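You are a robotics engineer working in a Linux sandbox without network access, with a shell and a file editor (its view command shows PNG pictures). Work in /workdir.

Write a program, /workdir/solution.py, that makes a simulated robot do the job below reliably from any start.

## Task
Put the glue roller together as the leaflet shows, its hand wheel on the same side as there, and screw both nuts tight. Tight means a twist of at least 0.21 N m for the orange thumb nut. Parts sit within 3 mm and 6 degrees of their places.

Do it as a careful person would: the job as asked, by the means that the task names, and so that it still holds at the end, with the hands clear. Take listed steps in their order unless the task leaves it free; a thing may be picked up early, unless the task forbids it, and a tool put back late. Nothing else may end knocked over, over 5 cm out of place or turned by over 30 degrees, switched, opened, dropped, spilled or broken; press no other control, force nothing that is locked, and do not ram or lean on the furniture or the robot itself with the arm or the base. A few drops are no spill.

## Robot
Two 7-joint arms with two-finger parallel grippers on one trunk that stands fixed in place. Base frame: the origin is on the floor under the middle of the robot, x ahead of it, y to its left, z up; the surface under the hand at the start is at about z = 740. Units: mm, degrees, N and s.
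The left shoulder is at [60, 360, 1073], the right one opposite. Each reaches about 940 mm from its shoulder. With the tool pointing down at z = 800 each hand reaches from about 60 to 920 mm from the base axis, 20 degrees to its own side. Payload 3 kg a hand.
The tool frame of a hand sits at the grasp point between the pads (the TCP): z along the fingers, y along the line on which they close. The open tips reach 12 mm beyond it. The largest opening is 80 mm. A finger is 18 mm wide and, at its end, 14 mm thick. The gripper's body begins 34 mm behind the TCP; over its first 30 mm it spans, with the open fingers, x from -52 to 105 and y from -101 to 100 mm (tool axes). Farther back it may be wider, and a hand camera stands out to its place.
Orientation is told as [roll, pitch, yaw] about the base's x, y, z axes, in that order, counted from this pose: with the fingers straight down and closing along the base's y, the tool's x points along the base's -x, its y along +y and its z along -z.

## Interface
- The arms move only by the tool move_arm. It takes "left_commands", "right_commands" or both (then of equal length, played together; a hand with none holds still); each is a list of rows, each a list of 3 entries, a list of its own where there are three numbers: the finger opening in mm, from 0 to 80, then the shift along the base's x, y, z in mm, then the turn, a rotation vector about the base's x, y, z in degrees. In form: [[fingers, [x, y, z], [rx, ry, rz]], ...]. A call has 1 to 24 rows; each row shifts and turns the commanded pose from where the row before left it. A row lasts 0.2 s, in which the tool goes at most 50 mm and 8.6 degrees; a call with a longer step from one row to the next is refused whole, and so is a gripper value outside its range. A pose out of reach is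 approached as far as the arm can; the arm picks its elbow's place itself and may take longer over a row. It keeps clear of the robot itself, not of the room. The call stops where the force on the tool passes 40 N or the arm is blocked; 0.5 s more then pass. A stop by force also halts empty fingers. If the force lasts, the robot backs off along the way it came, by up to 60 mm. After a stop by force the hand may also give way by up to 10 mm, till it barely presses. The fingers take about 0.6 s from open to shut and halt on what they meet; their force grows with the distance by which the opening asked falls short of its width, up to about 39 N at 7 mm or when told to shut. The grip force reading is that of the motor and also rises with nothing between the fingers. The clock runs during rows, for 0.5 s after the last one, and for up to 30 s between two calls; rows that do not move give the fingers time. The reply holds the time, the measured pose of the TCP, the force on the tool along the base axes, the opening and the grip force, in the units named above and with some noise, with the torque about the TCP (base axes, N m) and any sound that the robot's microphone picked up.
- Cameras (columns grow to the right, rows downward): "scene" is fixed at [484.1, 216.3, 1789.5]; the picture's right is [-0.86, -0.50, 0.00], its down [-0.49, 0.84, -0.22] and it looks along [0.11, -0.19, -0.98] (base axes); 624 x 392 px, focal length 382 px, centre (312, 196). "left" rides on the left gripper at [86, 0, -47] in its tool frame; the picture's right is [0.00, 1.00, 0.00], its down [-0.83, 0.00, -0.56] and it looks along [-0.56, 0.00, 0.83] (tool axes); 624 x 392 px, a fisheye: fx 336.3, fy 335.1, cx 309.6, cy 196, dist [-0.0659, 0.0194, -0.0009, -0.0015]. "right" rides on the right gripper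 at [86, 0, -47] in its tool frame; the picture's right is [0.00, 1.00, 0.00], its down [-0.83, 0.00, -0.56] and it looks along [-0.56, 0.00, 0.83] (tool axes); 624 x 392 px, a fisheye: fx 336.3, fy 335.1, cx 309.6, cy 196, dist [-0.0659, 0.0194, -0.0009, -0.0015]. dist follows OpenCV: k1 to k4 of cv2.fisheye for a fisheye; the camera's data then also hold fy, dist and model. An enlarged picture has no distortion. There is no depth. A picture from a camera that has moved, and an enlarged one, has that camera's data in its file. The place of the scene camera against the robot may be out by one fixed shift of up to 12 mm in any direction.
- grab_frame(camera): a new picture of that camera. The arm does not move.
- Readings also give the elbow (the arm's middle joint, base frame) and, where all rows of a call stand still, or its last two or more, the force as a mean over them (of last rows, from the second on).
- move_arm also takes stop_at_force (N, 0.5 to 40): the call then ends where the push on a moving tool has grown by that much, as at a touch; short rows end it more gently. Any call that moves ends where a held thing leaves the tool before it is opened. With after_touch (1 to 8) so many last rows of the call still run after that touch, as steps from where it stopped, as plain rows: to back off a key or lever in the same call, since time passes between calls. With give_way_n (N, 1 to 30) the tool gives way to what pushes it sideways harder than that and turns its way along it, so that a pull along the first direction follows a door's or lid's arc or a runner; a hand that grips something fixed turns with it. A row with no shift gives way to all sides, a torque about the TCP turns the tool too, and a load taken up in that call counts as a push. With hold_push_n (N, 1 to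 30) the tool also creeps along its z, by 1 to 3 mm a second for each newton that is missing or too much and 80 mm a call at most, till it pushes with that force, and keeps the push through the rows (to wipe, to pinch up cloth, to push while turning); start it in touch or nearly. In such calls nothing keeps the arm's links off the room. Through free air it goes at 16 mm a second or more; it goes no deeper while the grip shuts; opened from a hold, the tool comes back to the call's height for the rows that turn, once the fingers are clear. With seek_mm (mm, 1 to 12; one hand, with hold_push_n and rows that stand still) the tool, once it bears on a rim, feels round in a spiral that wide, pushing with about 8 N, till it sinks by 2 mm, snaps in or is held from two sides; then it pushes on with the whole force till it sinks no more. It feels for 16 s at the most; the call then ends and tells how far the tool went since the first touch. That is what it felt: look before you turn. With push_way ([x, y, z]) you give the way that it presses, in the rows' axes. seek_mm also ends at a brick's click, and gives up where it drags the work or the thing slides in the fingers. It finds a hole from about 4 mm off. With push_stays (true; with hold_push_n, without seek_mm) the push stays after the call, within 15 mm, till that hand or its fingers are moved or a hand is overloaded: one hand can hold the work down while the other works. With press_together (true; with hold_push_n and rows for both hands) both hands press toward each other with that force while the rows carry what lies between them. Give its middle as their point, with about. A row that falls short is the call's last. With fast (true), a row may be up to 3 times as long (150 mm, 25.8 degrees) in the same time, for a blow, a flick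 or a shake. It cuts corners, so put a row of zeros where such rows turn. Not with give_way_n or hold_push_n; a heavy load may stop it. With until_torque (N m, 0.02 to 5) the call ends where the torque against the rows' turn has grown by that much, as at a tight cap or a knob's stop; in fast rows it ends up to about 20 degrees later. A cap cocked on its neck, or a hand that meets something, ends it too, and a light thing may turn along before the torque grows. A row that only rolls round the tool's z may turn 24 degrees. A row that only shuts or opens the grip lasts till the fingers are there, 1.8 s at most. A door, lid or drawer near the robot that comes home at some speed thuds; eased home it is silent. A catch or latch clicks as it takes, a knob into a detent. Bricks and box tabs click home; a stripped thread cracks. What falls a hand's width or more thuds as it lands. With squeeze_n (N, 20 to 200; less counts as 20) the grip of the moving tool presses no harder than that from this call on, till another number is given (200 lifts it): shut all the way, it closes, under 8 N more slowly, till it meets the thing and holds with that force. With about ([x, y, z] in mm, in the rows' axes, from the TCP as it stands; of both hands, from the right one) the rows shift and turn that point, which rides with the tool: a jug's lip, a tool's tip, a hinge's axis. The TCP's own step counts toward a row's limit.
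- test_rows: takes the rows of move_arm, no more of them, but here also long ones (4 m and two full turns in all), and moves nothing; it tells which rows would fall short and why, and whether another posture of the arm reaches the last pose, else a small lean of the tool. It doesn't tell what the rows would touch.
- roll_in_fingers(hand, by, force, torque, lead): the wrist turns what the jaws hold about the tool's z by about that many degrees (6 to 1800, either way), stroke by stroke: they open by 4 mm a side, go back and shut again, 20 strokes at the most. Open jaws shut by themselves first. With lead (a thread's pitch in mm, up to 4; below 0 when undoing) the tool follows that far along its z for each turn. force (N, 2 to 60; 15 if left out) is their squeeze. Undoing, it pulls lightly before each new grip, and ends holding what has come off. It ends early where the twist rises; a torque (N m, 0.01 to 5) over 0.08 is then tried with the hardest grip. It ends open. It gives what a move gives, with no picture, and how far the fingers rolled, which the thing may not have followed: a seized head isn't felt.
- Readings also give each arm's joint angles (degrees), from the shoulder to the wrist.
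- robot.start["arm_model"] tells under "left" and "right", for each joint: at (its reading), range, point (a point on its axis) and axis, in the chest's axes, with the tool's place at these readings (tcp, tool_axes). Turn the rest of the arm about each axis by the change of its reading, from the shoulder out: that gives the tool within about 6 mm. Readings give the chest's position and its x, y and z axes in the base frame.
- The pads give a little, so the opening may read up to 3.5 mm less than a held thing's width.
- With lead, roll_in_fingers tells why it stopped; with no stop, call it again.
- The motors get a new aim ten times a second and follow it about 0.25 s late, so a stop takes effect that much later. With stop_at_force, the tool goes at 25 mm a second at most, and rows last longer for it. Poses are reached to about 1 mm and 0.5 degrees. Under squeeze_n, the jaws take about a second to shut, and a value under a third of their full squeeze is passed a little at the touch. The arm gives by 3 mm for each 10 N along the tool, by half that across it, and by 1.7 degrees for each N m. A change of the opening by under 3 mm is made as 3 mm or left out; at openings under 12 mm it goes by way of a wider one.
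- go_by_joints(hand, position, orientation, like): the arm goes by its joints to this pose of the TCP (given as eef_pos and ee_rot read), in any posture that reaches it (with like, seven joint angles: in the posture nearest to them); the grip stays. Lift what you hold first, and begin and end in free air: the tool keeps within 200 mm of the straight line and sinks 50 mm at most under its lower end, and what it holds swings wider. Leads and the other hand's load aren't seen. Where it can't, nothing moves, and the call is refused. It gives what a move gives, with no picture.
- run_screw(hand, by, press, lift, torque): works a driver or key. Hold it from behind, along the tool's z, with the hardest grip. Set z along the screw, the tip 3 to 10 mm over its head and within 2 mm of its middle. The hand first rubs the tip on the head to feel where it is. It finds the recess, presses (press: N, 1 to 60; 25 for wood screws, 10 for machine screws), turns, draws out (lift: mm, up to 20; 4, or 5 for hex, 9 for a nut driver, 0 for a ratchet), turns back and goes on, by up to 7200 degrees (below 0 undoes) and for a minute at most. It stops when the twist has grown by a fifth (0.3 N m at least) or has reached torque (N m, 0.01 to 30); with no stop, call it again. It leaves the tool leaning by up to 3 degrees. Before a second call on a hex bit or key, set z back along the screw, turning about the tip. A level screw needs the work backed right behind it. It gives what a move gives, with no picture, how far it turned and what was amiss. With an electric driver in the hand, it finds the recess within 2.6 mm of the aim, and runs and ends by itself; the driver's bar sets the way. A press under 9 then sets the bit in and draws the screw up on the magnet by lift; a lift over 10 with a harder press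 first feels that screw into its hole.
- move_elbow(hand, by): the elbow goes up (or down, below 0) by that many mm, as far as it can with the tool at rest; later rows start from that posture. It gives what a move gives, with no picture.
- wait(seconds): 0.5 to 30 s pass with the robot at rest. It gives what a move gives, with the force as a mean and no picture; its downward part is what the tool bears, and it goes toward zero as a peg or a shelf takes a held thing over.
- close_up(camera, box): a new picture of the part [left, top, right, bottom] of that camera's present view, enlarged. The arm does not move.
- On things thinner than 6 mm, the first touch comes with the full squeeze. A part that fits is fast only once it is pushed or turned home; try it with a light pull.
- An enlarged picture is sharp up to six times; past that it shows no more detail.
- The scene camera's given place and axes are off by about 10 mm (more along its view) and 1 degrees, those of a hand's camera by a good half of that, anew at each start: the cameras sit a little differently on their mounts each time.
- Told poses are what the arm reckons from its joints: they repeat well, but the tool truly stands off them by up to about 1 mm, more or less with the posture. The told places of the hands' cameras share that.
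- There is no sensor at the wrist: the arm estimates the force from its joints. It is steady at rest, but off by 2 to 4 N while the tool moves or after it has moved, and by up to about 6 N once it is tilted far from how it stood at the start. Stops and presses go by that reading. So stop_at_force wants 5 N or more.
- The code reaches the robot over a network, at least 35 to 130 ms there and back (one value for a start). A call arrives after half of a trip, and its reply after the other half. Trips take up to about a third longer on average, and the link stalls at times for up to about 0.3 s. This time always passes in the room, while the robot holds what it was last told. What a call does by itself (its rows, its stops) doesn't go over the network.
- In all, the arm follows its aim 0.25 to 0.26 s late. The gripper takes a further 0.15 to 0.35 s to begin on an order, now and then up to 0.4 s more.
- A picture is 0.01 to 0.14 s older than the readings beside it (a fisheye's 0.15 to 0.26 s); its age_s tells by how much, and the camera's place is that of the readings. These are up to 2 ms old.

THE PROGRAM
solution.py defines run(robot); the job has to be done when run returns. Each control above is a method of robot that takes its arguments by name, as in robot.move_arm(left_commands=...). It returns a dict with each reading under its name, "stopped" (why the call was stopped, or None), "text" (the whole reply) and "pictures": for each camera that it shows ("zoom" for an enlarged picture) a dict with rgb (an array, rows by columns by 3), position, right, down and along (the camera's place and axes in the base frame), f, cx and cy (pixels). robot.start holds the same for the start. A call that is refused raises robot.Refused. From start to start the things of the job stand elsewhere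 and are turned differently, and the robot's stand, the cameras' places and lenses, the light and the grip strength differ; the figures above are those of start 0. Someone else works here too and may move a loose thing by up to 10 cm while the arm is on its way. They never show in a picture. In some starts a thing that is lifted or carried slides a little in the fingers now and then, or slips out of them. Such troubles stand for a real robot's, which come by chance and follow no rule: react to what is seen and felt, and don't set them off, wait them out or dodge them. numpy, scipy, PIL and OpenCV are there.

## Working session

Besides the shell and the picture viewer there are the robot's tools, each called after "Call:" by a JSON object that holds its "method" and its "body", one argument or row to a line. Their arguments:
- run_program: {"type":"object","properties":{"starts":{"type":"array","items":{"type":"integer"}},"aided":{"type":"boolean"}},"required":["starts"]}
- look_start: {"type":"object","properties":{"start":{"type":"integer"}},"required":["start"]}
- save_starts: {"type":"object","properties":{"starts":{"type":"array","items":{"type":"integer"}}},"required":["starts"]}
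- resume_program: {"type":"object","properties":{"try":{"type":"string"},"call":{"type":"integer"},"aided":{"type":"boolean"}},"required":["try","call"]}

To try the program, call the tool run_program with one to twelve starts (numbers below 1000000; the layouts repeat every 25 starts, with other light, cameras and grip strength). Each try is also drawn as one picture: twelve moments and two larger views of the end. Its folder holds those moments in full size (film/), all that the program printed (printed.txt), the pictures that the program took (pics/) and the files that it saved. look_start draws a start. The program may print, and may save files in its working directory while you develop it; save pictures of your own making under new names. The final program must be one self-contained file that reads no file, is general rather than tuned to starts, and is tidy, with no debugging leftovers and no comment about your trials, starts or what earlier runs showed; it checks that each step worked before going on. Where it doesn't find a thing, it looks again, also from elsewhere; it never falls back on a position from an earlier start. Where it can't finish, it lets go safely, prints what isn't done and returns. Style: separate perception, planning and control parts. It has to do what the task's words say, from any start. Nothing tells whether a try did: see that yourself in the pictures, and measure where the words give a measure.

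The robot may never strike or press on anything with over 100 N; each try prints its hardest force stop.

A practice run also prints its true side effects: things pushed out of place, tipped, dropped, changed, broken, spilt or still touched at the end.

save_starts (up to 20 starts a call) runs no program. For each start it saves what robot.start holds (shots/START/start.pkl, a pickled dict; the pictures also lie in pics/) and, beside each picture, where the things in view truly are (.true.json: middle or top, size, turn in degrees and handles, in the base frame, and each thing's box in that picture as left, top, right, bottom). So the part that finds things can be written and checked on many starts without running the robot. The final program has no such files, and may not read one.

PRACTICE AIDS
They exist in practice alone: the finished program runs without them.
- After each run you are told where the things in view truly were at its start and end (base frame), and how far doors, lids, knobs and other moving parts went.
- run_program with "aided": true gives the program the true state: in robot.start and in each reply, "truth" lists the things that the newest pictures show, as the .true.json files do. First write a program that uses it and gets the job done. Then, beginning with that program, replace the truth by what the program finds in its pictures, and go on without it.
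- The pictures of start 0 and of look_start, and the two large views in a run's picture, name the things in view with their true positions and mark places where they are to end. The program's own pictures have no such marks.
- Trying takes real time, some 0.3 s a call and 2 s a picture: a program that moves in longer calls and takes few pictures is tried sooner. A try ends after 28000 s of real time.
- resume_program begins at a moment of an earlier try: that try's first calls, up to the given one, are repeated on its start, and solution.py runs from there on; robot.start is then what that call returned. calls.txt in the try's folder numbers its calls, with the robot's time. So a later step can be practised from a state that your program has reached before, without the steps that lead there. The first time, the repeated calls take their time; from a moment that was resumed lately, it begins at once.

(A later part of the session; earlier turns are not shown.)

```bash
cd /workdir && cat src/50_survey.py
```

```text
# ======================================================================================
# The bench: what is known to be where, and the looks that keep that true
# ======================================================================================
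WORK_AREA = np.array([(490.0, -570.0), (990.0, 570.0)])
PARTS = [step.kind for step in STEPS]
BOARDS = (ROLLER_BOARD, BEARING_BOARD)
MOST_ODDNESS = 2.0


def oddness(patch, kind):
    """How unlike that kind of part a patch is: 0 at best, inf for the wrong colour."""
    sides = np.sort(kind.shape.solids.high - kind.shape.solids.low)
    usual = sides[1] * sides[2] * (0.6 if kind.rolls else 0.9)
    if patch.colour == kind.colour or {patch.colour, kind.colour} == {"gold", "orange"}:
        return abs(np.log(patch.area / usual)) + (patch.colour != kind.colour)
    return np.inf


class Bench:
    def __init__(self, robot):
        self.arms = [Arm(robot, "left"), Arm(robot, "right")]
        self.things = []
        self.survey_eyes = {}
        self.last_seen = {}

    def all_of(self, *kinds):
        return [thing for thing in self.things if thing.kind in kinds]

    @property
    def frame(self):
        return self.all_of(FRAME)[0]

    def others(self, *left_out):
        held = [arm.load for arm in self.arms]
        return [thing for thing in self.things if thing not in left_out and thing not in held]

    def nearest_arm(self, point):
        return min(self.arms, key=lambda arm: np.linalg.norm(point[:2] - arm.kinematics.shoulder[:2]))

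    def missing(self):
        return [kind for kind in dict.fromkeys(PARTS) if len(self.all_of(kind)) < PARTS.count(kind)]

    def forget(self, thing):
        """Take a part's place as unknown, so that it will be looked for."""
        if thing in self.things and not thing.step:
            self.things.remove(thing)
            self.last_seen[thing.kind] = thing.centre

    def loose(self, kind):
        """The parts of a kind that are not yet seated; a missing one is sought near its last place, then all over."""
        areas = [WORK_AREA] * 2
        if kind in self.last_seen:
            spot = np.clip(self.last_seen[kind][:2], WORK_AREA[0] + 80, WORK_AREA[1] - 80)
            areas = [(spot - 135, spot + 135)] * 2 + areas
        for area in areas:
            if kind in self.missing():
                self.identify([patch for arm in sorted(self.arms, key=self.is_parked)
                               for patch in self.patches_in(self.look_over(arm, *area))])
        things = [thing for thing in self.all_of(kind) if not thing.step]
        if not things:
            raise Setback(f"the {kind.name} is nowhere to be seen")
        return things

    def set_frame(self, place):
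        move = on_table(place) @ inverse(self.frame.pose)
        for thing in self.things:
            if thing.step or thing.kind is FRAME:
                thing.pose = move @ thing.pose

    @staticmethod
    def rest_pose(arm):
        x, y, _ = arm.kinematics.shoulder
        return shift(x + 390, y + 160 * np.sign(y), TABLE_TOP + 310) @ DOWN

    def is_parked(self, arm):
        return difference(arm.aim, self.rest_pose(arm))[0] < 20

    def park(self, arm):
        if not self.is_parked(arm):
            self._travel(arm, self.rest_pose(arm))

    def travel(self, arm, goal):
        """Bring the tool to the goal, with the other arm out of the way."""
        for other in self.arms:
            if other is not arm:
                self.park(other)
        self._travel(arm, goal)

    def _travel(self, arm, goal):
        arm.aim = arm.tool
        way = plan_route(arm, Obstacles(self.others()), goal)
        if way is None:
            raise Setback("no free way leads there")
        if not arm.follow(way, 35.0) or (difference(arm.aim, goal)[0] > 0.5 and not arm.feel_to(goal)):
            raise Setback(f"the {arm.side} arm was stopped on its way: {arm.stopped or 'out of reach'}")

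    def go_and_see(self, arm, point, radius, distance, drawback, blockers=()):
        """Go where the camera sees round the point; False if there is no such place."""
        obstacles = Obstacles(self.others())
        tool = plan_view(arm, obstacles, Obstacles(blockers), point, 0.5 * radius, distance, drawback)
        if tool is None:
            tool = plan_view(arm, obstacles, Obstacles([]), point, 0.2 * radius, distance, drawback)
        if tool is not None:
            self.travel(arm, tool)
        return tool is not None

    def first_look(self, *kinds):
        """Find the leaflet or the frame, with the hand higher than anything on the table."""
        found = {}
        for (ahead, aside), arm in itertools.product(((560, 70), (500, 200), (620, 0)), self.arms):
            side = np.sign(arm.kinematics.shoulder[1])
            self.travel(arm, shift(ahead, side * aside, TABLE_TOP + 320) @ turn(EZ, -side * aside / 8)
                        @ turn(EY, -20) @ DOWN)
            picture = arm.photograph(np.array([830, 0, TABLE_TOP + 20]), 290)
            reds = sorted(colour_patches(picture, ["red"], height=TABLE_TOP + 30), key=lambda patch: -patch.area)
            places = {FRAME: [seed for red in reds[:2] for seed in grid(red.centre[:2] - 72, red.centre[:2] + 72, 48)],
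                      LEAFLET: grid((800, -300), (1150, 300), 36)}
            for kind in kinds:
                if places[kind] and kind not in found:
                    match = search(kind, places[kind], [picture], 24, blockers=[Thing(*item) for item in found.items()])
                    if match.score > GOOD_SCORE and match.seen > 0.3:
                        found[kind] = on_table(match.pose)
            if len(found) == len(kinds):
                return found
        raise Setback(f"the {' or the '.join(kind.name for kind in kinds)} is not to be seen")

    def measure_frame(self, arm, count):
        """Look at the frame from several sides, which also tells how the camera sits on the hand."""
        pictures, sightings, blockers = [], [], self.others(self.frame)
        views = itertools.cycle([((0, -18, 50), 135, 320), ((-45, 0, 85), 90, 175), ((45, 0, 85), 90, 175)])
        for spot, radius, distance in itertools.islice(views, count):
            point = apply(self.frame.pose, spot)
            eyes = [picture.eye for picture in pictures]
            if self.go_and_see(arm, point, 0.7 * radius, distance, partial(sameness, point, eyes)):
                picture = arm.photograph(point, radius)
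                match = search(FRAME, [self.frame.centre], [picture], 18, blockers=blockers)
                if match.score > GOOD_SCORE and same_pose(FRAME, match.pose, self.frame.pose, 30, 15):
                    pictures.append(picture)
                    sightings.append(match.pose)
        match = calibrate(pictures, sightings, blockers) if len(pictures) > 1 else None
        if match is None or match.score <= GOOD_SCORE:
            raise Setback("the frame is not where it was")
        self.set_frame(match.pose)

    def check_frame(self):
        """Make sure of the frame's place, and find it anew if it has been moved."""
        try:
            self.measure_frame(self.nearest_arm(self.frame.centre), 3)
        except Setback:
            self.set_frame(self.first_look(FRAME)[FRAME])
            self.measure_frame(self.nearest_arm(self.frame.centre), 3)

    def see_frame(self, picture, blockers=()):
        """The frame's pose as this picture shows it."""
        match = best_fit(FRAME, [self.frame.pose], picture, ON_TABLE, self.others(self.frame) + list(blockers), (1, 4))
        if match.score < GOOD_SCORE:
            raise Setback("the frame is not where it was")
        self.set_frame(match.pose)
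        return match.pose

    def inspect(self, arm, thing, step):
        """Look whether a part that was put in has reached its seat, and note where it is."""
        kind, others = thing.kind, self.others(thing)
        if not self.go_and_see(arm, thing.centre, 0, 230, partial(hidden_share, thing, Obstacles(others))):
            raise Setback(f"the {kind.name} can't be looked at")
        picture = arm.photograph(thing.centre, kind.shape.radius + 45)
        seat = self.see_frame(picture) @ step.seat
        match = best_fit(kind, [shift(z=height) @ seat for height in (0, 3, 6, *range(10, int(step.entry), 5))],
                         picture, NEARLY, others, (1.5,))
        if match.score < GOOD_SCORE:
            raise Setback(f"the {kind.name} is not to be seen at its seat")
        thing.pose = slid_over(kind, match.pose, seat, picture.eye)
        if sits_at(kind, thing.pose, seat):
            thing.step, thing.pose = step, self.frame.pose @ step.seat
        return thing.step is step

    def photograph_patch(self, arm, patch, waiting, count, distance, earlier=()):
        """Get that many pictures of a patch, and on the way of the waiting ones that show well."""
        tall = self.all_of(FRAME, LEAFLET) if patch.colour else []
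        while len(patch.pictures) < count:
            eyes = list(earlier) + [picture.eye for picture in patch.pictures]
            drawback = partial(sameness, patch.centre, eyes)
            if not self.go_and_see(arm, patch.centre, patch.radius, distance, drawback, tall):
                return
            eye = (arm.tool @ arm.camera.mount)[:3, 3]
            for other in [patch] + waiting:
                sight = eye - other.centre
                if other is patch or (
                        len(other.pictures) < count and np.linalg.norm(sight) < 1.35 * distance
                        and angle_between(sight, EZ) < 52
                        and all(angle_between(sight, picture.eye - other.centre) > 28 for picture in other.pictures)
                        and in_sight(arm, arm.tool, other.centre, 0.7 * other.radius, Obstacles(tall))):
                    other.pictures.append(arm.photograph(other.centre, other.radius))

    def look_over(self, arm, low, high):
        """Photograph this arm's share of a rectangle of the table, tile by tile, from a new side each time."""
        tiles = [Patch(None, np.r_[middle, TABLE_TOP + 10], 0, 165) for middle in grid(low, high, 270)
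                 if self.nearest_arm(middle) is arm]
        for k, tile in enumerate(tiles):
            eyes = self.survey_eyes.setdefault(tuple(np.round(tile.centre / 100)), [])
            self.photograph_patch(arm, tile, [] if eyes else tiles[k + 1:], 1, 320, eyes)
            eyes += [picture.eye for picture in tile.pictures]
        return [tile for tile in tiles if tile.pictures]

    def find_furniture(self, arm, pictures):
        leaflet = self.all_of(LEAFLET)[0]
        match = fit(LEAFLET, leaflet.pose, pictures, ON_TABLE, 5, self.others(leaflet))
        if match.score > GOOD_SCORE:
            leaflet.pose = on_table(match.pose)
        if all(self.nearest_arm(board.centre) is not arm for board in self.all_of(*BOARDS)):
            seeds = [seed for seed in grid(WORK_AREA[0] + 90, WORK_AREA[1] - 90, 60) if self.nearest_arm(seed) is arm]
            matches = {kind: search(kind, seeds, pictures, 30) for kind in BOARDS if not self.all_of(kind)}
            kind = max(matches, key=lambda kind: matches[kind].score + 0.12 * (kind is ROLLER_BOARD), default=None)
            if kind and matches[kind].score > 0.35:
                self.things.append(Thing(kind, on_table(matches[kind].pose)))

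    def patches_in(self, tiles):
        colours = sorted({kind.colour for kind in PARTS})
        return [patch for tile in tiles for patch in colour_patches(tile.pictures[0], colours, self.others())
                if np.abs(patch.centre - tile.centre).max() < tile.radius
                and (patch.centre[:2] > WORK_AREA[0]).all() and (patch.centre[:2] < WORK_AREA[1]).all()]

    def explained(self, patch):
        return any(thing.solids.distance(apply(inverse(thing.pose), patch.centre[None]))[0] < 10
                   or np.linalg.norm(thing.centre - patch.centre) < 18
                   for thing in self.all_of(*PARTS) if thing in self.others())

    def survey(self):
        self.things = [Thing(*item) for item in self.first_look(FRAME, LEAFLET).items()]
        for again in (False, True):
            patches = []
            for arm in self.arms if self.missing() else ():
                if not again:
                    self.measure_frame(arm, 6)
                if tiles := self.look_over(arm, *WORK_AREA):
                    self.find_furniture(arm, [tile.pictures[0] for tile in tiles])
                    patches += self.patches_in(tiles)
            self.identify(patches)
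        return True

    def identify(self, found):
        """Find out which missing parts the patches are, the likeliest ones first."""
        patches = []
        for patch in sorted(found, key=lambda patch: -patch.area):
            if not any(other.colour == patch.colour and np.linalg.norm(other.centre - patch.centre) < 20
                       for other in patches):
                patch.radius = 1.15 * patch.radius + 30
                patches.append(patch)

        def least_oddness(patch):
            return min([oddness(patch, kind) for kind in self.missing()], default=np.inf)

        for limit in (0.7, MOST_ODDNESS):
            for arm in sorted(self.arms, key=self.is_parked):
                while mine := sorted([patch for patch in patches if least_oddness(patch) < limit
                                      and self.nearest_arm(patch.centre) is arm and not self.explained(patch)],
                                     key=lambda patch: (-len(patch.pictures), least_oddness(patch))):
                    patches.remove(mine[0])
                    self.photograph_patch(arm, mine[0], mine[1:], 2, 290)
                    self.recognise(arm, mine[0])
                    mine[0].pictures.clear()

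    def recognise(self, arm, patch):
        """Note the missing part that a patch turns out to be; a doubtful one gets a second look."""
        kinds = [kind for kind in self.missing() if oddness(patch, kind) < MOST_ODDNESS]
        obstacles = Obstacles(self.others())
        for second_look in (False, True):
            if len(patch.pictures) < 2:
                return
            matches = {kind: search(kind, [patch.centre], patch.pictures, 56 if kind.rolls else 24,
                                    (0, 7, 14) if kind.rolls else (0, BOARD_THICKNESS), self.others(),
                                    partial(obstacles.bear, kind))
                       for kind in kinds}
            kinds = sorted((kind for kind in kinds if matches[kind].score > 0.35 and matches[kind].tint > 0.15),
                           key=lambda kind: -matches[kind].score)
            for kind in kinds:
                match = matches[kind]
                if obstacles.bear(kind, match.pose) and match.seen > (0.3 if second_look else 0.6) and match.score > (
                        SURE_SCORE - 0.08 * (second_look + kind.rolls)):
                    self.things.append(Thing(kind, obstacles.rested(kind, match.pose)))
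                    return
            if not kinds or second_look:
                return
            eyes = [picture.eye for picture in patch.pictures]
            centre = apply(matches[kinds[0]].pose, kinds[0].shape.centre)
            patch = Patch(patch.colour, centre, patch.area, kinds[0].shape.radius + 25)
            self.photograph_patch(arm, patch, [], 2, 250, eyes)
```

```bash
cd /workdir && cat src/60_handling.py src/70_job.py
```

```text
# ======================================================================================
# Handling: taking a part, lining it up by sight, putting it in or down
# ======================================================================================
LINED_UP = 0.45
TOUCH = 6.0
THREAD_PITCH, THREAD_LENGTH = 1.0, STUD_TOP - POST_TOP - 8
SNUG, TIGHT = 0.3, 0.42


class Handler:
    def __init__(self, bench):
        self.bench = bench

    def take(self, thing, arm, grasp, stance):
        """Check from just above that the thing still lies there, and grip it."""
        bench, kind, thing.pose = self.bench, thing.kind, stance.rest
        arm.set_fingers(stance.opening)
        bench.travel(arm, backed_off(stance.tool, HOVER))
        picture = arm.photograph(thing.centre, kind.shape.radius + 20)
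        match = best_fit(kind, [thing.pose], picture, ON_TABLE if kind.stands else NEARLY, bench.others(thing),
                         (1.5, 4))
        tool = stance.tool
        if match.seen > 0.2:
            if match.score < GOOD_SCORE:
                raise Setback(f"the {kind.name} is not where it was")
            place = on_table(match.pose) if kind.stands else Obstacles(bench.others(thing)).rested(kind, match.pose)
            tool, thing.pose = place @ inverse(thing.pose) @ tool, place
        arm.aim = picture.tool
        if not (arm.feel_to(backed_off(tool, 25)) and arm.feel_to(backed_off(tool, 4)) and arm.feel_to(tool, 1.5, 7)):
            if difference(arm.tool, tool)[0] > 2.5:
                arm.feel_to(backed_off(arm.aim, HOVER))
                raise Setback(f"the fingers met something on their way to the {kind.name}")
            arm.follow([backed_off(arm.tool, 0.8)])
        arm.set_fingers(0)
        arm.load, arm.grasp = thing, Grasp(inverse(thing.pose) @ arm.tool, grasp.width)
        if not arm.holds():
            self.let_go(arm, stance.opening)
            raise Setback(f"the fingers did not close on the {kind.name}")

    def pick_up(self, thing, transfer):
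        arm = transfer.arm
        self.take(thing, arm, transfer.grasp, transfer.take)
        start = arm.tool
        try:
            if not (arm.follow([shift(z=6) @ arm.aim], 2) and arm.follow([shift(z=HOVER - 6) @ arm.aim], 10)):
                raise Setback(f"the {thing.kind.name} did not come up")
            self.see_load(arm, arm.photograph(apply(arm.tool, 15 * EZ), thing.kind.shape.radius + 25))
        except Setback:
            if arm.gap > 2:
                arm.feel_to(start, 4, TOUCH)
                self.let_go(arm, min(arm.gap + 8, transfer.take.opening))
            raise

    def see_load(self, arm, picture):
        """Note how the part sits between the pads, where it may have slid or swung."""
        thing, blockers = arm.load, self.bench.others()
        if not arm.holds():
            raise Setback(f"the {thing.kind.name} has left the fingers")
        spread = np.r_[2.0, 2.0, 2.0, np.where(np.abs(arm.grasp.tool[:3, 1]) > 0.7, 3.0, 0.25)]
        in_hand = inverse(arm.grasp.squared().tool)
        match = best_fit(thing.kind, [picture.tool @ in_hand], picture, spread, blockers)
        if match.score < SURE_SCORE - 0.08:
            slips = itertools.product((0, -5, 5), (0, 5, 10), (0, -10, 10, -22, 22))
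            starts = [picture.tool @ shift(x, 0, z) @ turn(EY, angle) @ in_hand for x, z, angle in slips]
            match = best_fit(thing.kind, [match.pose] + starts, picture, spread, blockers, (2.0,))
        if match.score < GOOD_SCORE:
            raise Setback(f"the {thing.kind.name} is not in the fingers as it should be")
        thing.pose, arm.grasp = match.pose, Grasp(inverse(match.pose) @ picture.tool, arm.grasp.width)

    def misfit(self, arm, wanted):
        """The move that would bring the held part to the wanted pose in the frame."""
        picture = arm.photograph(apply(arm.tool, 25 * EZ), 75)
        self.see_load(arm, picture)
        return self.bench.see_frame(picture, [arm.load]) @ wanted @ inverse(arm.load.pose)

    def line_up(self, arm, step):
        """Bring the held part over its seat, correcting by sight; give the stance and the way left to go."""
        bench, thing, planned = self.bench, arm.load, None
        for count in range(7):
            if planned is None or max(difference(planned.tool, arm.grasp.tool) / np.array([1.5, 3])) > 1:
                planned, stance = arm.grasp, plan_leaving(arm, arm.grasp, seat_site(step, bench.frame, bench.others()))
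                if stance is None:
                    raise Setback(f"the {thing.kind.name} can't go in as it is held")
                entry = inverse(bench.frame.pose) @ shift(z=step.entry) @ stance.rest
                bench.travel(arm, raised(shift(z=step.entry) @ stance.rest @ planned.tool, arm.bodies()))
                move = self.misfit(arm, entry)
                continue
            goal = move @ arm.aim
            if not arm.follow([shift(z=max(arm.aim[2, 3] - goal[2, 3], 0)) @ goal], 5) or not arm.feel_to(goal):
                raise Setback(f"the {thing.kind.name} met something above its place")
            move = self.misfit(arm, entry)
            corners = apply(thing.pose, thing.solids.corners)
            lower = corners[corners[:, 2] < corners[:, 2].min() + 8]
            miss = np.abs(apply(move, lower) - lower)[:, :2].max() / (1 + thing.kind.shape.radius // 40)
            if miss < LINED_UP + 0.06 * count:
                return stance, thing.pose[2, 3] - (move @ thing.pose)[2, 3] + step.entry - stance.fall
        raise Setback(f"the {thing.kind.name} could not be lined up")

    def lower(self, arm, depth, beyond):
        """Sink by that much and a little more, slowly at both ends; give how much of the depth is left."""
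        start, level, end = arm.aim, arm.tool[2, 3], depth + beyond
        for until, step in ((min(end, 7), 1.0), (depth - 3, 4.0), (end, 1.0)):
            if start[2, 3] - until < arm.aim[2, 3] - 0.2 and not arm.feel_to(shift(z=-until) @ start, step, TOUCH):
                break
        return depth - (level - arm.tool[2, 3])

    def let_go(self, arm, opening):
        arm.set_fingers(opening)
        arm.load = None
        if not arm.feel_to(backed_off(arm.aim, HOVER)):
            raise Setback("the fingers caught on their way out")

    def put_in(self, arm, step):
        """Lower the held part onto its seat; where it sticks, draw it back and line it up anew."""
        thing = arm.load
        for _ in range(4):
            stance, depth = self.line_up(arm, step)
            start = arm.tool
            left = self.lower(arm, depth, 0.0 if stance.fall else 1.5 + 0.3 * thing.kind.weight)
            if not arm.holds():
                raise Setback(f"the {thing.kind.name} has left the fingers")
            if left < 1.7:
                self.let_go(arm, stance.opening)
                thing.pose = stance.rest
                return
            arm.feel_to(start, 3, 20)
        raise Setback(f"the {thing.kind.name} sticks on its way in")

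    def set_on_stud(self, arm, step):
        _, depth = self.line_up(arm, step)
        if np.linalg.norm(arm.grasp.tool[:2, 3]) > 1.5:
            raise Setback("the thumb nut is not in the middle of the fingers")
        if abs(self.lower(arm, depth, 0.0) - THREAD_LENGTH + 0.5) > 1.8 or not arm.holds():
            raise Setback("the thumb nut did not come to rest on its stud")

    def screw_down(self, arm, thing, step):
        """Turn a nut that stands on its stud, between the fingers, till it is down on the bar and tight."""
        by = 450.0
        for _ in range(8):
            arm.screw(by=by, lead=THREAD_PITCH, torque=SNUG)
            arm.load, snug = None, bool(arm.stopped)
            height = self.centre_on_nut(arm, thing, step)
            if snug and height < 1.3:
                arm.screw(by=40, lead=THREAD_PITCH, torque=TIGHT)
                return self.let_go(arm, arm.opening)
            by = min(360 * max(height + 0.7, 0.5) / THREAD_PITCH, 1800)
        raise Setback("the thumb nut does not get tight")

    def centre_on_nut(self, arm, thing, step):
        """Bring the open fingers squarely round a nut on its stud; give its height over the bar."""
        picture = arm.photograph(apply(arm.tool, 20 * EZ), 65)
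        seat = self.bench.see_frame(picture) @ step.seat
        starts = [shift(z=height) @ seat @ turn(EZ, angle) for height in (0, 3, 6) for angle in (0, 10, 20)]
        match = best_fit(NUT, starts, picture, NEARLY, self.bench.others(thing), (1.5,))
        x, y, height = apply(inverse(seat), match.pose[:3, 3])
        if match.score < GOOD_SCORE or np.hypot(x, y) > 2.5:
            thing.step = None
            raise Setback("the thumb nut is not on its stud")
        thing.pose, thing.step, arm.aim = match.pose, step, picture.tool
        level = align(picture.tool[:3, 2], -EZ) @ picture.tool
        arm.follow([pose(apply(seat, (0, 0, height + arm.grasp.tool[2, 3])), level[:3, :3])], 3)
        return height

    def put_down(self, arm, sites):
        """Set the held part down on the first of these sites that allows it."""
        thing = arm.load
        stance = next(filter(None, (plan_leaving(arm, arm.grasp, site) for site in sites)), None)
        if stance is None:
            raise Setback(f"there is no room to put the {thing.kind.name} down")
        self.bench.travel(arm, shift(z=15) @ stance.tool)
        self.lower(arm, 15.0, 0.0 if stance.fall else 1.5 + 0.3 * thing.kind.weight)
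        thing.pose = stance.rest
        self.let_go(arm, stance.opening)

    def drag(self, arm, grasp, stance, poses):
        frame = self.bench.frame
        self.take(frame, arm, grasp, stance)
        arm.load, start = None, arm.aim
        way = [pose(start[:3, 3] - (poses[0] @ grasp.tool)[:3, 3]) @ place @ grasp.tool for place in poses[1:]]
        arm.follow(way, 5.0, stop_at_force=32)
        self.bench.set_frame(arm.tool @ inverse(arm.grasp.tool))
        self.let_go(arm, stance.opening)
        self.bench.measure_frame(arm, 3)


# ======================================================================================
# The job
# ======================================================================================
class Job:
    def __init__(self, robot):
        self.bench = Bench(robot)
        self.handler = Handler(self.bench)
        self.handled = None
        self.steps_left = list(STEPS)

    def do(self):
        self.persist(self.bench.survey, 3)
        self.persist(self.bring_frame_near, 8)
        for step in STEPS:
            self.persist(partial(self.advance, step), 10)
            self.steps_left.remove(step)

    def withdraw(self):
        """Set down whatever is held, and take the hands away."""
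        for action in (self.free_hands, *(partial(self.bench.park, arm) for arm in self.bench.arms)):
            try:
                action()
            except Setback as setback:
                print(f"Setback: {setback}.")

    def persist(self, action, tries):
        """Repeat an action till it says that it is done, putting things straight after each setback."""
        upset = False
        for _ in range(tries):
            try:
                if upset:
                    self.recover()
                upset = False
                if action():
                    return
            except Setback as setback:
                print(f"Setback: {setback}.")
                upset = True
        raise Setback("too many tries")

    def recover(self):
        self.free_hands()
        self.bench.forget(self.handled)
        self.handled = None
        if self.bench.all_of(FRAME):
            self.bench.check_frame()

    def free_hands(self):
        bench = self.bench
        for arm in bench.arms:
            arm.settle()
            if arm.load and arm.gap > 2:
                self.handler.put_down(arm, resting_sites(arm.load, bench.others(), arm.kinematics.shoulder))
            elif arm.load:
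                arm.load.pose, arm.load = arm.tool, None

    def arm_for(self, *kinds):
        return self.bench.nearest_arm(np.mean([thing.centre for thing in self.bench.all_of(*kinds)], 0))

    def bring_frame_near(self):
        """Give the frame one pull toward the robot; True once no pull helps any more."""
        bench = self.bench
        pull = Dragging(bench.frame, bench.others(bench.frame), self.arm_for(NUT, BAR, CAP),
                        self.arm_for(STEEL, RUBBER)).plan()
        if pull:
            self.handler.drag(*pull)
        return pull is None

    def advance(self, step):
        """Take a part to its seat or, where that can't be done in one go, to a better place; True once it is in."""
        bench, handler = self.bench, self.handler
        for thing in bench.things:
            if thing.step is step:
                return self.finish_nut(thing)
        plans = {thing: plan_transfer(bench.arms, step.kind, lying_site(thing, bench.others(thing)),
                                      seat_site(step, bench.frame, bench.others(thing)))
                 for thing in bench.loose(step.kind)}
        thing = self.handled = min(plans, key=lambda thing: plans[thing].cost if plans[thing] else np.inf)
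        if plans[thing] is None:
            self.restage(thing)
            return False
        arm = plans[thing].arm
        handler.pick_up(thing, plans[thing])
        if step.kind is NUT:
            handler.set_on_stud(arm, step)
            handler.screw_down(arm, thing, step)
            return True
        handler.put_in(arm, step)
        return bench.inspect(arm, thing, step)

    def finish_nut(self, thing):
        """Go back to a nut that is on its thread but not yet tight."""
        site = lying_site(thing, self.bench.others(thing))
        site.most_lean = 4.0
        plan = plan_transfer(self.bench.arms, NUT, site, site)
        if plan is None:
            raise Setback("the thumb nut is out of reach")
        self.handler.take(thing, plan.arm, plan.grasp, plan.take)
        plan.arm.load = None
        self.handler.screw_down(plan.arm, thing, thing.step)
        return True

    def restage(self, thing):
        bench, others = self.bench, self.bench.others(thing)
        for site in resting_sites(thing, others, bench.nearest_arm(thing.centre).kinematics.shoulder):
            if plan := plan_transfer(bench.arms, thing.kind, lying_site(thing, others), site):
                self.handler.pick_up(thing, plan)
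                self.handler.put_down(plan.arm, [site])
                bench.forget(thing)
                return
        raise Setback(f"there is no way to take the {thing.kind.name}")


def run(robot):
    job = Job(robot)
    try:
        job.do()
    except Setback as setback:
        print(f"Giving up: {setback}.")
    job.withdraw()
    if job.steps_left:
        print("Not done: " + ", ".join(step.kind.name for step in job.steps_left) + ".")
    else:
        print("The glue roller is put together and both nuts are tight.")
```

```bash
cd /workdir && cat hooks.py dev.py summ.py res.py ex_job.py quick.py pr.sh offline.py; ls runs | tail -20
```

```text
# ---- development hooks (never in the final file)
import pickle as _pickle, time as _time, sys as _sys, traceback as _tb
np.set_printoptions(precision=1, suppress=True, linewidth=200)
_LOG = dict(pictures=[], events=[], truth={})
_T0 = _time.time()
_STATE = dict(calls=0, time=0.0)
def _show(T): return f'{T[:3,3]} {Rotation.from_matrix(T[:3,:3]).as_euler("xyz",degrees=True)}'
def _say(*a): print(f'[{_STATE["calls"]} {_STATE["time"]:.0f}s r{_time.time()-_T0:.0f}]', *a, flush=True)
class _Spy:
    def __init__(s, robot):
        s._r = robot; s.start = robot.start; s.Refused = robot.Refused; s._note(robot.start)
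        s.start = dict(s.start); s.start['pictures'] = dict(s.start.get('pictures') or {})
        for side in ('left', 'right'): s.start['pictures'].setdefault(side, dict(f=1, cx=0, cy=0, position=[0, 0, 0], right=[1, 0, 0], down=[0, 1, 0], along=[0, 0, 1]))
    def _note(s, r):
        for t in r.get('truth', []) or []:
            _LOG['truth'][(t['name'], tuple(t['centre']))] = (_STATE['calls'], t)
    def __getattr__(s, n):
        f = getattr(s._r, n)
        def g(**k):
            r = f(**k); _STATE['calls'] += 1; _STATE['time'] = r.get('time', _STATE['time']); s._note(r)
            if r.get('stopped'): _say('STOPPED', n, r['stopped'][:150].replace('the force on the tool changed by as much as was asked; the commanded pose now lies on the row', 'touch|').split('|')[0])
            for l in r['text'].split('\n'):
                if 'joints allow' in l or not l.strip() or l[:30] in (r.get('stopped') or ''): continue
                if ': ' not in l[:26] and n != 'close_up' or 'sound' in l or 'reach' in l: _say('   TEXT', l[:400])
            return r
        return g
_photograph = Arm.photograph
def _photo(self, point, radius):
    p = _photograph(self, point, radius); p.number = len(_LOG['pictures'])
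    _LOG['pictures'].append(dict(call=_STATE['calls'], side=self.side, told=p.told, tool=p.tool, gap=self.gap, focal=p.focal, middle=p.middle,
        point=np.array(point), radius=radius, correction=self.camera.correction.copy(), certainty=self.camera.certainty.copy(), aim=self.aim, read=self.tool, mount=self.camera.mount))
    return p
Arm.photograph = _photo
_fit, _search, _calibrate = fit, search, calibrate
_DEPTH = [0]
def _record(what, kind, m, pictures, **k):
    _LOG['events'].append(dict(what=what, kind=kind.name, pose=m.pose.copy(), score=m.score, seen=m.seen, tint=m.tint, pictures=[p.number for p in pictures], **k))
    _say(f'  {what} {kind.name} p{[p.number for p in pictures]} {m.score:.2f} seen {m.seen:.2f} tint {m.tint:.2f} {_show(m.pose)}', k.get('note', ''))
def fit(kind, start, pictures, *a, **k):
    m = _fit(kind, start, pictures, *a, **k)
    if not _DEPTH[0]:
        d = inverse(start) @ m.pose
        _record('fit', kind, m, pictures, start=start.copy(), note=f'moved {d[:3,3]} {rotation_vector(d)}')
    return m
def search(kind, seeds, pictures, *a, **k):
    _DEPTH[0] += 1
    try: m = _search(kind, seeds, pictures, *a, **k)
    finally: _DEPTH[0] -= 1
    _record('search', kind, m, pictures, seeds=np.array(seeds))
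    return m
_best_fit = best_fit
def best_fit(kind, starts, picture, *a, **k):
    _DEPTH[0] += 1
    try: m = _best_fit(kind, starts, picture, *a, **k)
    finally: _DEPTH[0] -= 1
    d = inverse(starts[0]) @ m.pose
    _record('best', kind, m, [picture], start=starts[0].copy(), note=f'n{len(starts)} moved {d[:3,3]} {rotation_vector(d)}')
    return m
def calibrate(pictures, *a):
    m = _calibrate(pictures, *a); c = pictures[0].camera; sd = np.sqrt(np.diag(np.linalg.inv(c.certainty)))
    _say('calibrated', c.correction[:3, 3], rotation_vector(c.correction), 'sd', sd[:3], np.degrees(sd[3:]))
    return m
_patches_in = Bench.patches_in
def _pi(self, tiles):
    r = _patches_in(self, tiles); pictures = [t.pictures[0] for t in tiles]
    _LOG['events'].append(dict(what='patches', pictures=[p.number for p in pictures], things=[(t.kind.name, t.pose.copy()) for t in self.others()]))
    _say('patches', ' | '.join(f'{p.colour} {p.centre[0]:.0f},{p.centre[1]:.0f} a{p.area:.0f}' for p in r))
    return r
Bench.patches_in = _pi
def _dump(bench):
    _LOG['things'] = [(t.kind.name, t.pose, STEPS.index(t.step) if t.step else None) for t in bench.things]
    _LOG['cameras'] = {a.side: (a.camera.correction, a.camera.certainty, a.camera.mount) for a in bench.arms}
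    _pickle.dump(_LOG, open('log.pkl', 'wb'))
_STATES = {}
def _state(bench, name):
    _STATES[name] = dict(call=_STATE['calls'], things=[(t.kind.name, t.pose.copy(), STEPS.index(t.step) if t.step else None) for t in bench.things],
        arms={a.side: dict(camera=dict(a.camera.__dict__), aim=a.aim, opening=a.opening, load=bench.things.index(a.load) if a.load else None,
              grasp=a.grasp and (a.grasp.tool, a.grasp.width)) for a in bench.arms})
    _LOG['states'] = _STATES; _LOG.setdefault('first', _STATES[name]['things']); _say('STATE', name); _dump(bench)
def _restore(bench, blob):
    import base64
    s = _pickle.loads(base64.b64decode(blob)); kinds = {k.name: k for k in (FRAME, LEAFLET, *BOARDS, *PARTS)}
    bench.things = [Thing(kinds[n], T, STEPS[k] if k is not None else None) for n, T, k in s['things']]; _STATE['calls'] = s['call']
    for a in bench.arms:
        d = s['arms'][a.side]; a.camera.__dict__.update(d['camera']); a.aim, a.opening = (d['aim'], d['opening']) if d['aim'] is not None else (a.aim, a.opening)
        a.load = bench.things[d['load']] if d['load'] is not None else None; a.grasp = d['grasp'] and Grasp(*d['grasp'])
def _wrap(cls, name, before=None, after=None):
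    f = getattr(cls, name)
    def g(*a, **k):
        if before: _say(name, before(*a, **k))
        r = f(*a, **k)
        if after: _say(name, '->', after(r, *a, **k))
        return r
    setattr(cls, name, g)
def _lean(T): return f'{angle_between(T[:3,2],-EZ):.0f}'
_wrap(Handler, 'take', lambda s, t, arm, g, st: f'{t.kind.name} {t.centre} {arm.side} w{g.width:.0f} tcp{g.tool[:3,3]} lean {_lean(st.tool)} open {st.opening:.0f} cost {g.cost:.1f}+{st.cost:.1f}',
      lambda r, s, t, arm, g, st: f'gap {arm.gap} F{arm.force} M{arm.moment} tcp{arm.grasp.tool[:3,3]}')
_wrap(Handler, 'pick_up', None, lambda r, s, t, p: f'gap {p.arm.gap} F{p.arm.force} M{p.arm.moment} tcp{p.arm.grasp.tool[:3,3]} {rotation_vector(p.arm.grasp.tool @ DOWN)} x{t.pose[:3,0]}')
_wrap(Handler, 'line_up', None, lambda r, s, arm, step: f'{step.kind.name} lean {_lean(r[0].tool)} fall {r[0].fall:.1f} open {r[0].opening:.0f} cost {r[0].cost:.1f} depth {r[1]:.1f}')
_wrap(Handler, 'put_down', lambda s, arm, st: arm.load.kind.name, lambda r, s, arm, st: f'{arm.tool[:3,3]}')
_wrap(Handler, 'misfit', None, lambda m, s, arm, *a: f'{apply(m, arm.load.centre) - arm.load.centre} {rotation_vector(m)}')
_wrap(Handler, 'lower', None, lambda r, s, arm, d, b: f'{d:.1f} left {r:.1f} F{arm.force}')
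_wrap(Handler, 'drag', lambda s, arm, g, st, poses: f'{flat(poses[0])} to {flat(poses[-1])}', lambda r, s, *a: f'{flat(s.bench.frame.pose)}')
_wrap(Handler, 'centre_on_nut', None, lambda r, *a: f'{r:.1f}')
_wrap(Arm, 'screw', None, lambda r, s, **k: f"{k['by']:.0f} {k['torque']} " + ' '.join(l for l in s.report.split('\n') if l.startswith(('fingers rolled', 'strokes'))) + f' F{s.force}')
_wrap(Bench, 'inspect', None, lambda r, s, arm, t, step: f'{t.kind.name} {r}')
_send = Arm._send
def _snd(self, rows, **o):
    r = _send(self, rows, **o)
    with open('moves.txt', 'a') as f:
        print(_STATE['calls'], self.side[0], len(rows), np.sum([x[1] for x in rows], 0).round(1), np.sum([x[2] for x in rows], 0).round(1), 'open', round(rows[-1][0]), o, '| at', self.tool[:3, 3], 'lag', (self.tool[:3, 3] - self.aim[:3, 3]).round(1),
              rotation_vector(self.tool @ inverse(self.aim)).round(1), 'F', self.force, 'M', self.moment, 'gap', self.gap, self.stopped or '', file=f)
    return r
Arm._send = _snd
import pickle,time,sys,glob,json
from lib import *
from sheet import sheet
np.set_printoptions(precision=2,suppress=True,linewidth=170)
def rpy(T): return Rotation.from_matrix(T[:3,:3]).as_euler('xyz',degrees=True)
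def show(T): return f'{T[:3,3]} {rpy(T)}'
def draw(pic,items,z=1,flip=True):
    im=cv2.resize(pic.rgb[:,:,::-1],None,fx=z,fy=z,interpolation=cv2.INTER_CUBIC)
    cols=[(255,255,0),(255,0,255),(0,255,0),(0,0,255)]
    for j,(kind,T) in enumerate(items):
        s=kind.shape;idx=s.facing(apply(inverse(T),pic.eye));P=apply(T,s.points[idx])
        for u in pic.project(P[pic.shows(P)]):cv2.circle(im,tuple(int(a) for a in ((u+.5)*z-.5)*16),12,cols[j%4],-1,cv2.LINE_AA,4)
    return np.ascontiguousarray(im[::-1,::-1]) if flip else im
KINDS={k.name:k for k in (FRAME,LEAFLET,BEARING_BOARD,ROLLER_BOARD,*PARTS)}
class Run:
    def __init__(s,name):
        s.dir=sorted(glob.glob(f'/workdir/runs/{name}*'))[-1] if not str(name).startswith('/') else name
        s.log=pickle.load(open(s.dir+'/log.pkl','rb'));s.files=sorted(glob.glob(s.dir+'/pics/*_zoom.png'),key=lambda f:int(f.split('/')[-1].split('_')[0]))
        s.files=s.files[len(s.files)-len(s.log['pictures']):];s.start=int(s.dir.split('start')[-1].split('_')[0]);s.events=s.log['events']
    def pic(s,n,final=False):
        m=s.log['pictures'][n];cam=Camera.__new__(Camera);cam.correction,cam.certainty,cam.mount=s.log['cameras'][m['side']] if final else (m['correction'],m['certainty'],m['mount'])
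        T=m['told'];shot=dict(rgb=cv2.imread(s.files[n])[:,:,::-1].copy(),f=m['focal'],cx=m['middle'][0],cy=m['middle'][1],position=T[:3,3],right=T[:3,0],down=T[:3,1],along=T[:3,2])
        p=Picture(shot,cam,hand_solids(round(m['gap']),round(m['gap'])));p.number=n;return p
    def things(s): return [Thing(KINDS[n],T,STEPS[k] if k is not None else None) for n,T,k in s.log['things']]
    def sheet(s,numbers,out='tmp/a.png',cols=4,scale=.7,marks=True):
        ims=[];labels=[]
        for n in numbers:
            ev=[e for e in s.events if n in e['pictures'] and 'kind' in e] if marks else []
            best={}
            for e in ev:
                if e['kind'] not in best or len(e['pictures'])<=2:best[e['kind']]=e
            ims.append(draw(s.pic(n),[(KINDS[e['kind']],e['pose']) for e in best.values()]));labels.append(f'{n} '+' '.join(f"{e['kind'][:6]} {e['score']:.2f}" for e in best.values()))
        sheet(ims,out,cols,scale,labels)
"""summ.py RUN : short account of each try of a run"""
import sys,glob,re
for d in sorted(glob.glob(f'/workdir/runs/{sys.argv[1]}*'),key=lambda d:int(d.split('start')[-1])):
    L=open(d+'/printed.txt').read().split('\n');out=[];n=0;low={};last='';step='survey'
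    for l in L:
        m=re.match(r'\[(\d+) (\d+)s r(\d+)\] +(.*)',l);t=m.group(4) if m else l.strip()
        if m: call,real=m.group(1),m.group(3)
        if t.startswith('STATE'): step=t[6:]
        if t.startswith('take ') and '->' not in t: last=t.split(' [')[0][5:]
        if t.startswith('misfit'): n+=1
        if t.startswith('line_up'):
            if n>4: out.append(f'{call}:lineup{n}({last})')
            n=0
        if b:=re.match(r'best (.*?) p\[(\d+)\] ([\d.]+)',t):
            if float(b.group(3))<0.55: low.setdefault(b.group(1),[]).append(f'p{b.group(2)}:{b.group(3)}')
        if b:=re.match(r'lower -> ([\d.]+) left ([-\d.]+)',t):
            if float(b.group(2))>1.7 and last!='thumb nut': out.append(f'{call}:stuck {last} {b.group(2)}/{b.group(1)}')
        if t.startswith('put_down') and '->' not in t: out.append(f'{call}:down({last})')
        if t.startswith('drag ->'): out.append('drag')
        if t.startswith('inspect') and 'False' in t: out.append(f'{call}:UNSEATED {last}')
        if t.startswith('Setback'): out.append(f'{call}:!{t[9:]}')
        if 'Error' in t or 'too many' in t: out.append('!!'+t)
        if t.startswith('TEXT') or t.startswith('STOPPED') and 'touch' not in t and 'twist' not in t: out.append(f'{call}:{t[:110]}')
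        if t.startswith('left '): out.append(t)
    print(d.split('/')[-1],f'calls {call} real {real}',step,'|',' ; '.join(out),'| low',' '.join(f"{k} {','.join(v[:4])}" for k,v in low.items()))
"""res.py RUN STATE files...: build with that state embedded. STATE 'end:CALL[:k]' takes the last dump, with step k done"""
import sys,pickle,base64,glob,subprocess
d=sorted(glob.glob(f'/workdir/runs/{sys.argv[1]}*'))[-1];log=pickle.load(open(d+'/log.pkl','rb'))
if sys.argv[2].startswith('end'):
    from lib import *
    a=sys.argv[2].split(':');s=list(log['states'].values())[-1];s['call']=int(a[1]);T=s['things']=list(log['things'])
    for v in s['arms'].values(): v['aim']=None
    for k in map(int,a[2:]):
        seat=[t[1] for t in T if t[0]=='frame'][0]@STEPS[k].seat
        i=min((i for i,t in enumerate(T) if t[0]==STEPS[k].kind.name),key=lambda i:difference(T[i][1],seat)[0]);T[i]=(T[i][0],seat,k)
else: s=log['states'][sys.argv[2]]
open('/workdir/tmp/blob.py','w').write(f'_BLOB = {base64.b64encode(pickle.dumps(s))!r}\n')
subprocess.run(['python3','build.py','hooks.py','tmp/blob.py']+sys.argv[3:]);print(d,'call',s['call'])
def run(robot):
    job = Job(_Spy(robot)); bench = job.bench
    try:
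        if '_BLOB' in globals(): _restore(bench, _BLOB)
        else: job.persist(bench.survey, 3)
        _state(bench, 'surveyed')
        if not any(t.step for t in bench.things): job.persist(job.bring_frame_near, 8)
        _state(bench, 'dragged')
        for k, step in enumerate(STEPS):
            if not any(t.step is step for t in bench.things):
                job.persist(partial(job.advance, step), 10 if '_BLOB' not in globals() else 6)
                _state(bench, f'step{k}')
            job.steps_left.remove(step)
    except Exception:
        _tb.print_exc(file=_sys.stdout, limit=-3)
    try: job.withdraw()
    except Exception: _tb.print_exc(file=_sys.stdout, limit=-3)
    _dump(bench)
    print(' ' * 2600)
    _say('left', len(job.steps_left))
def _quick(self, arm, thing, step):
    for _ in range(3):
        arm.screw(by=450, lead=THREAD_PITCH, torque=SNUG); arm.load = None
        if self.centre_on_nut(arm, thing, step) < 5.9: break
    self.let_go(arm, arm.opening)
Handler.screw_down = _quick
#!/bin/bash
# pr.sh RUN [from-pattern] : print a run's log from a pattern on
sed -n "/${2:-STATE}/,\$p" runs/$1*/printed.txt | grep -v "^ *$\|~~\^\|, in g$\|r = f(" | sed 's/  */ /g; s/ r[0-9]*\]/]/' | cut -c1-${3:-230}
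from dev import *
import warnings;warnings.simplefilter("ignore")
class Fake:
    def __init__(s,n): s.start=pickle.load(open(f'/workdir/shots/{n%25}/start.pkl','rb'))
def bench_of(name):
    r=Run(name);b=Bench(Fake(r.start));b.things=[Thing(KINDS[n],T) for n,T,k in r.log.get('first',r.log['things'])]
    if name=='010_start5': b.things=[t for t in b.things if not (t.kind is BAR and np.linalg.norm(t.centre[:2]-(845,-179))<40)]
    for t in b.things:
        if t.kind is TROUGH and t.pose[2,2]<0: t.pose=t.pose@shift(z=29.7)@turn(EX,180)
    for t in b.all_of(*PARTS): t.pose=Obstacles(b.others(t)).rested(t.kind,t.pose)
    return b
def gs(t):
    g=t.grasp;ang=angle_between(g.tool[:3,2],-EZ)
    return f'{t.arm.side[0]} cost {t.cost:.1f} (g{g.cost:.1f} t{t.take.cost:.1f} l{t.leave.cost:.1f}) w{g.width:.0f} ang {ang:.0f} tcp {g.tool[:3,3].round(0)} lean {angle_between(t.take.tool[:3,2],-EZ):.0f}/{angle_between(t.leave.tool[:3,2],-EZ):.0f} open {t.take.opening-g.width:.0f}/{t.leave.opening-g.width:.0f} fall {t.leave.fall:.0f}'
def play(b,verbose=True):
    say=print if verbose else lambda *a:None
    left,right=b.arms;out=[]
    for _ in range(5):
        t0=time.time();d=Dragging(b.frame,b.others(b.frame),right,left);s=flat(b.frame.pose)
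        say('frame',s,'short',d.shortfall(s).round(),'awk',d.awkwardness(s).round(),'margin',d.margin(s).round())
        p=d.plan()
        if not p: break
        say('  pull',p[0].side,p[1].tool[:3,3],len(p[3])*10-10,f'{time.time()-t0:.1f}s');b.set_frame(p[3][-1]);out.append(f'pull{len(p[3])*10-10}')
    out.append(f'short {d.shortfall(s):.0f} awk {d.awkwardness(s):.0f}')
    for step in STEPS:
        for leg in range(4):
            t0=time.time();loose=[t for t in b.all_of(step.kind) if not t.step]
            plans=[(plan_transfer(b.arms,step.kind,lying_site(t,b.others(t)),seat_site(step,b.frame,b.others(t))),t) for t in loose]
            plans=[p for p in plans if p[0]]
            if plans:
                p,t=min(plans,key=lambda p:p[0].cost);say(step.kind.name[:8],t.centre.round(),gs(p),f'{time.time()-t0:.1f}s');t.step=step;t.pose=p.leave.rest
                if p.cost>9: out.append(f'{step.kind.name[:4]} {p.cost:.0f}')
                break
            t=loose[0];p=next(filter(None,(plan_transfer(b.arms,step.kind,lying_site(t,b.others(t)),site) for site in resting_sites(t,b.others(t),b.nearest_arm(t.centre).kinematics.shoulder))),None)
            if not p: say('!!! NO PLAN',step.kind.name,show(t.pose));out.append('NO '+step.kind.name);t.step=step;t.pose=b.frame.pose@step.seat;break
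            say(' stage',step.kind.name[:8],t.centre.round(),gs(p),show(p.leave.rest),f'{time.time()-t0:.1f}s');t.pose=p.leave.rest;out.append('stage '+step.kind.name[:5])
    return out
if __name__=='__main__':
    print({k.name:len(grasps_of(k)) for k in KINDS.values() if k.grips})
    for a in sys.argv[1:]: print(a,play(bench_of(a),len(sys.argv)<4))
011_start0
011_start10
011_start23
012_start23
013_start10
013_start23
014_start10
015_start10
016_start10
017_start10
018_start10
019_start10
020_start10
021_start10
022_start0
022_start1
022_start2
022_start3
022_start4
022_start5
```

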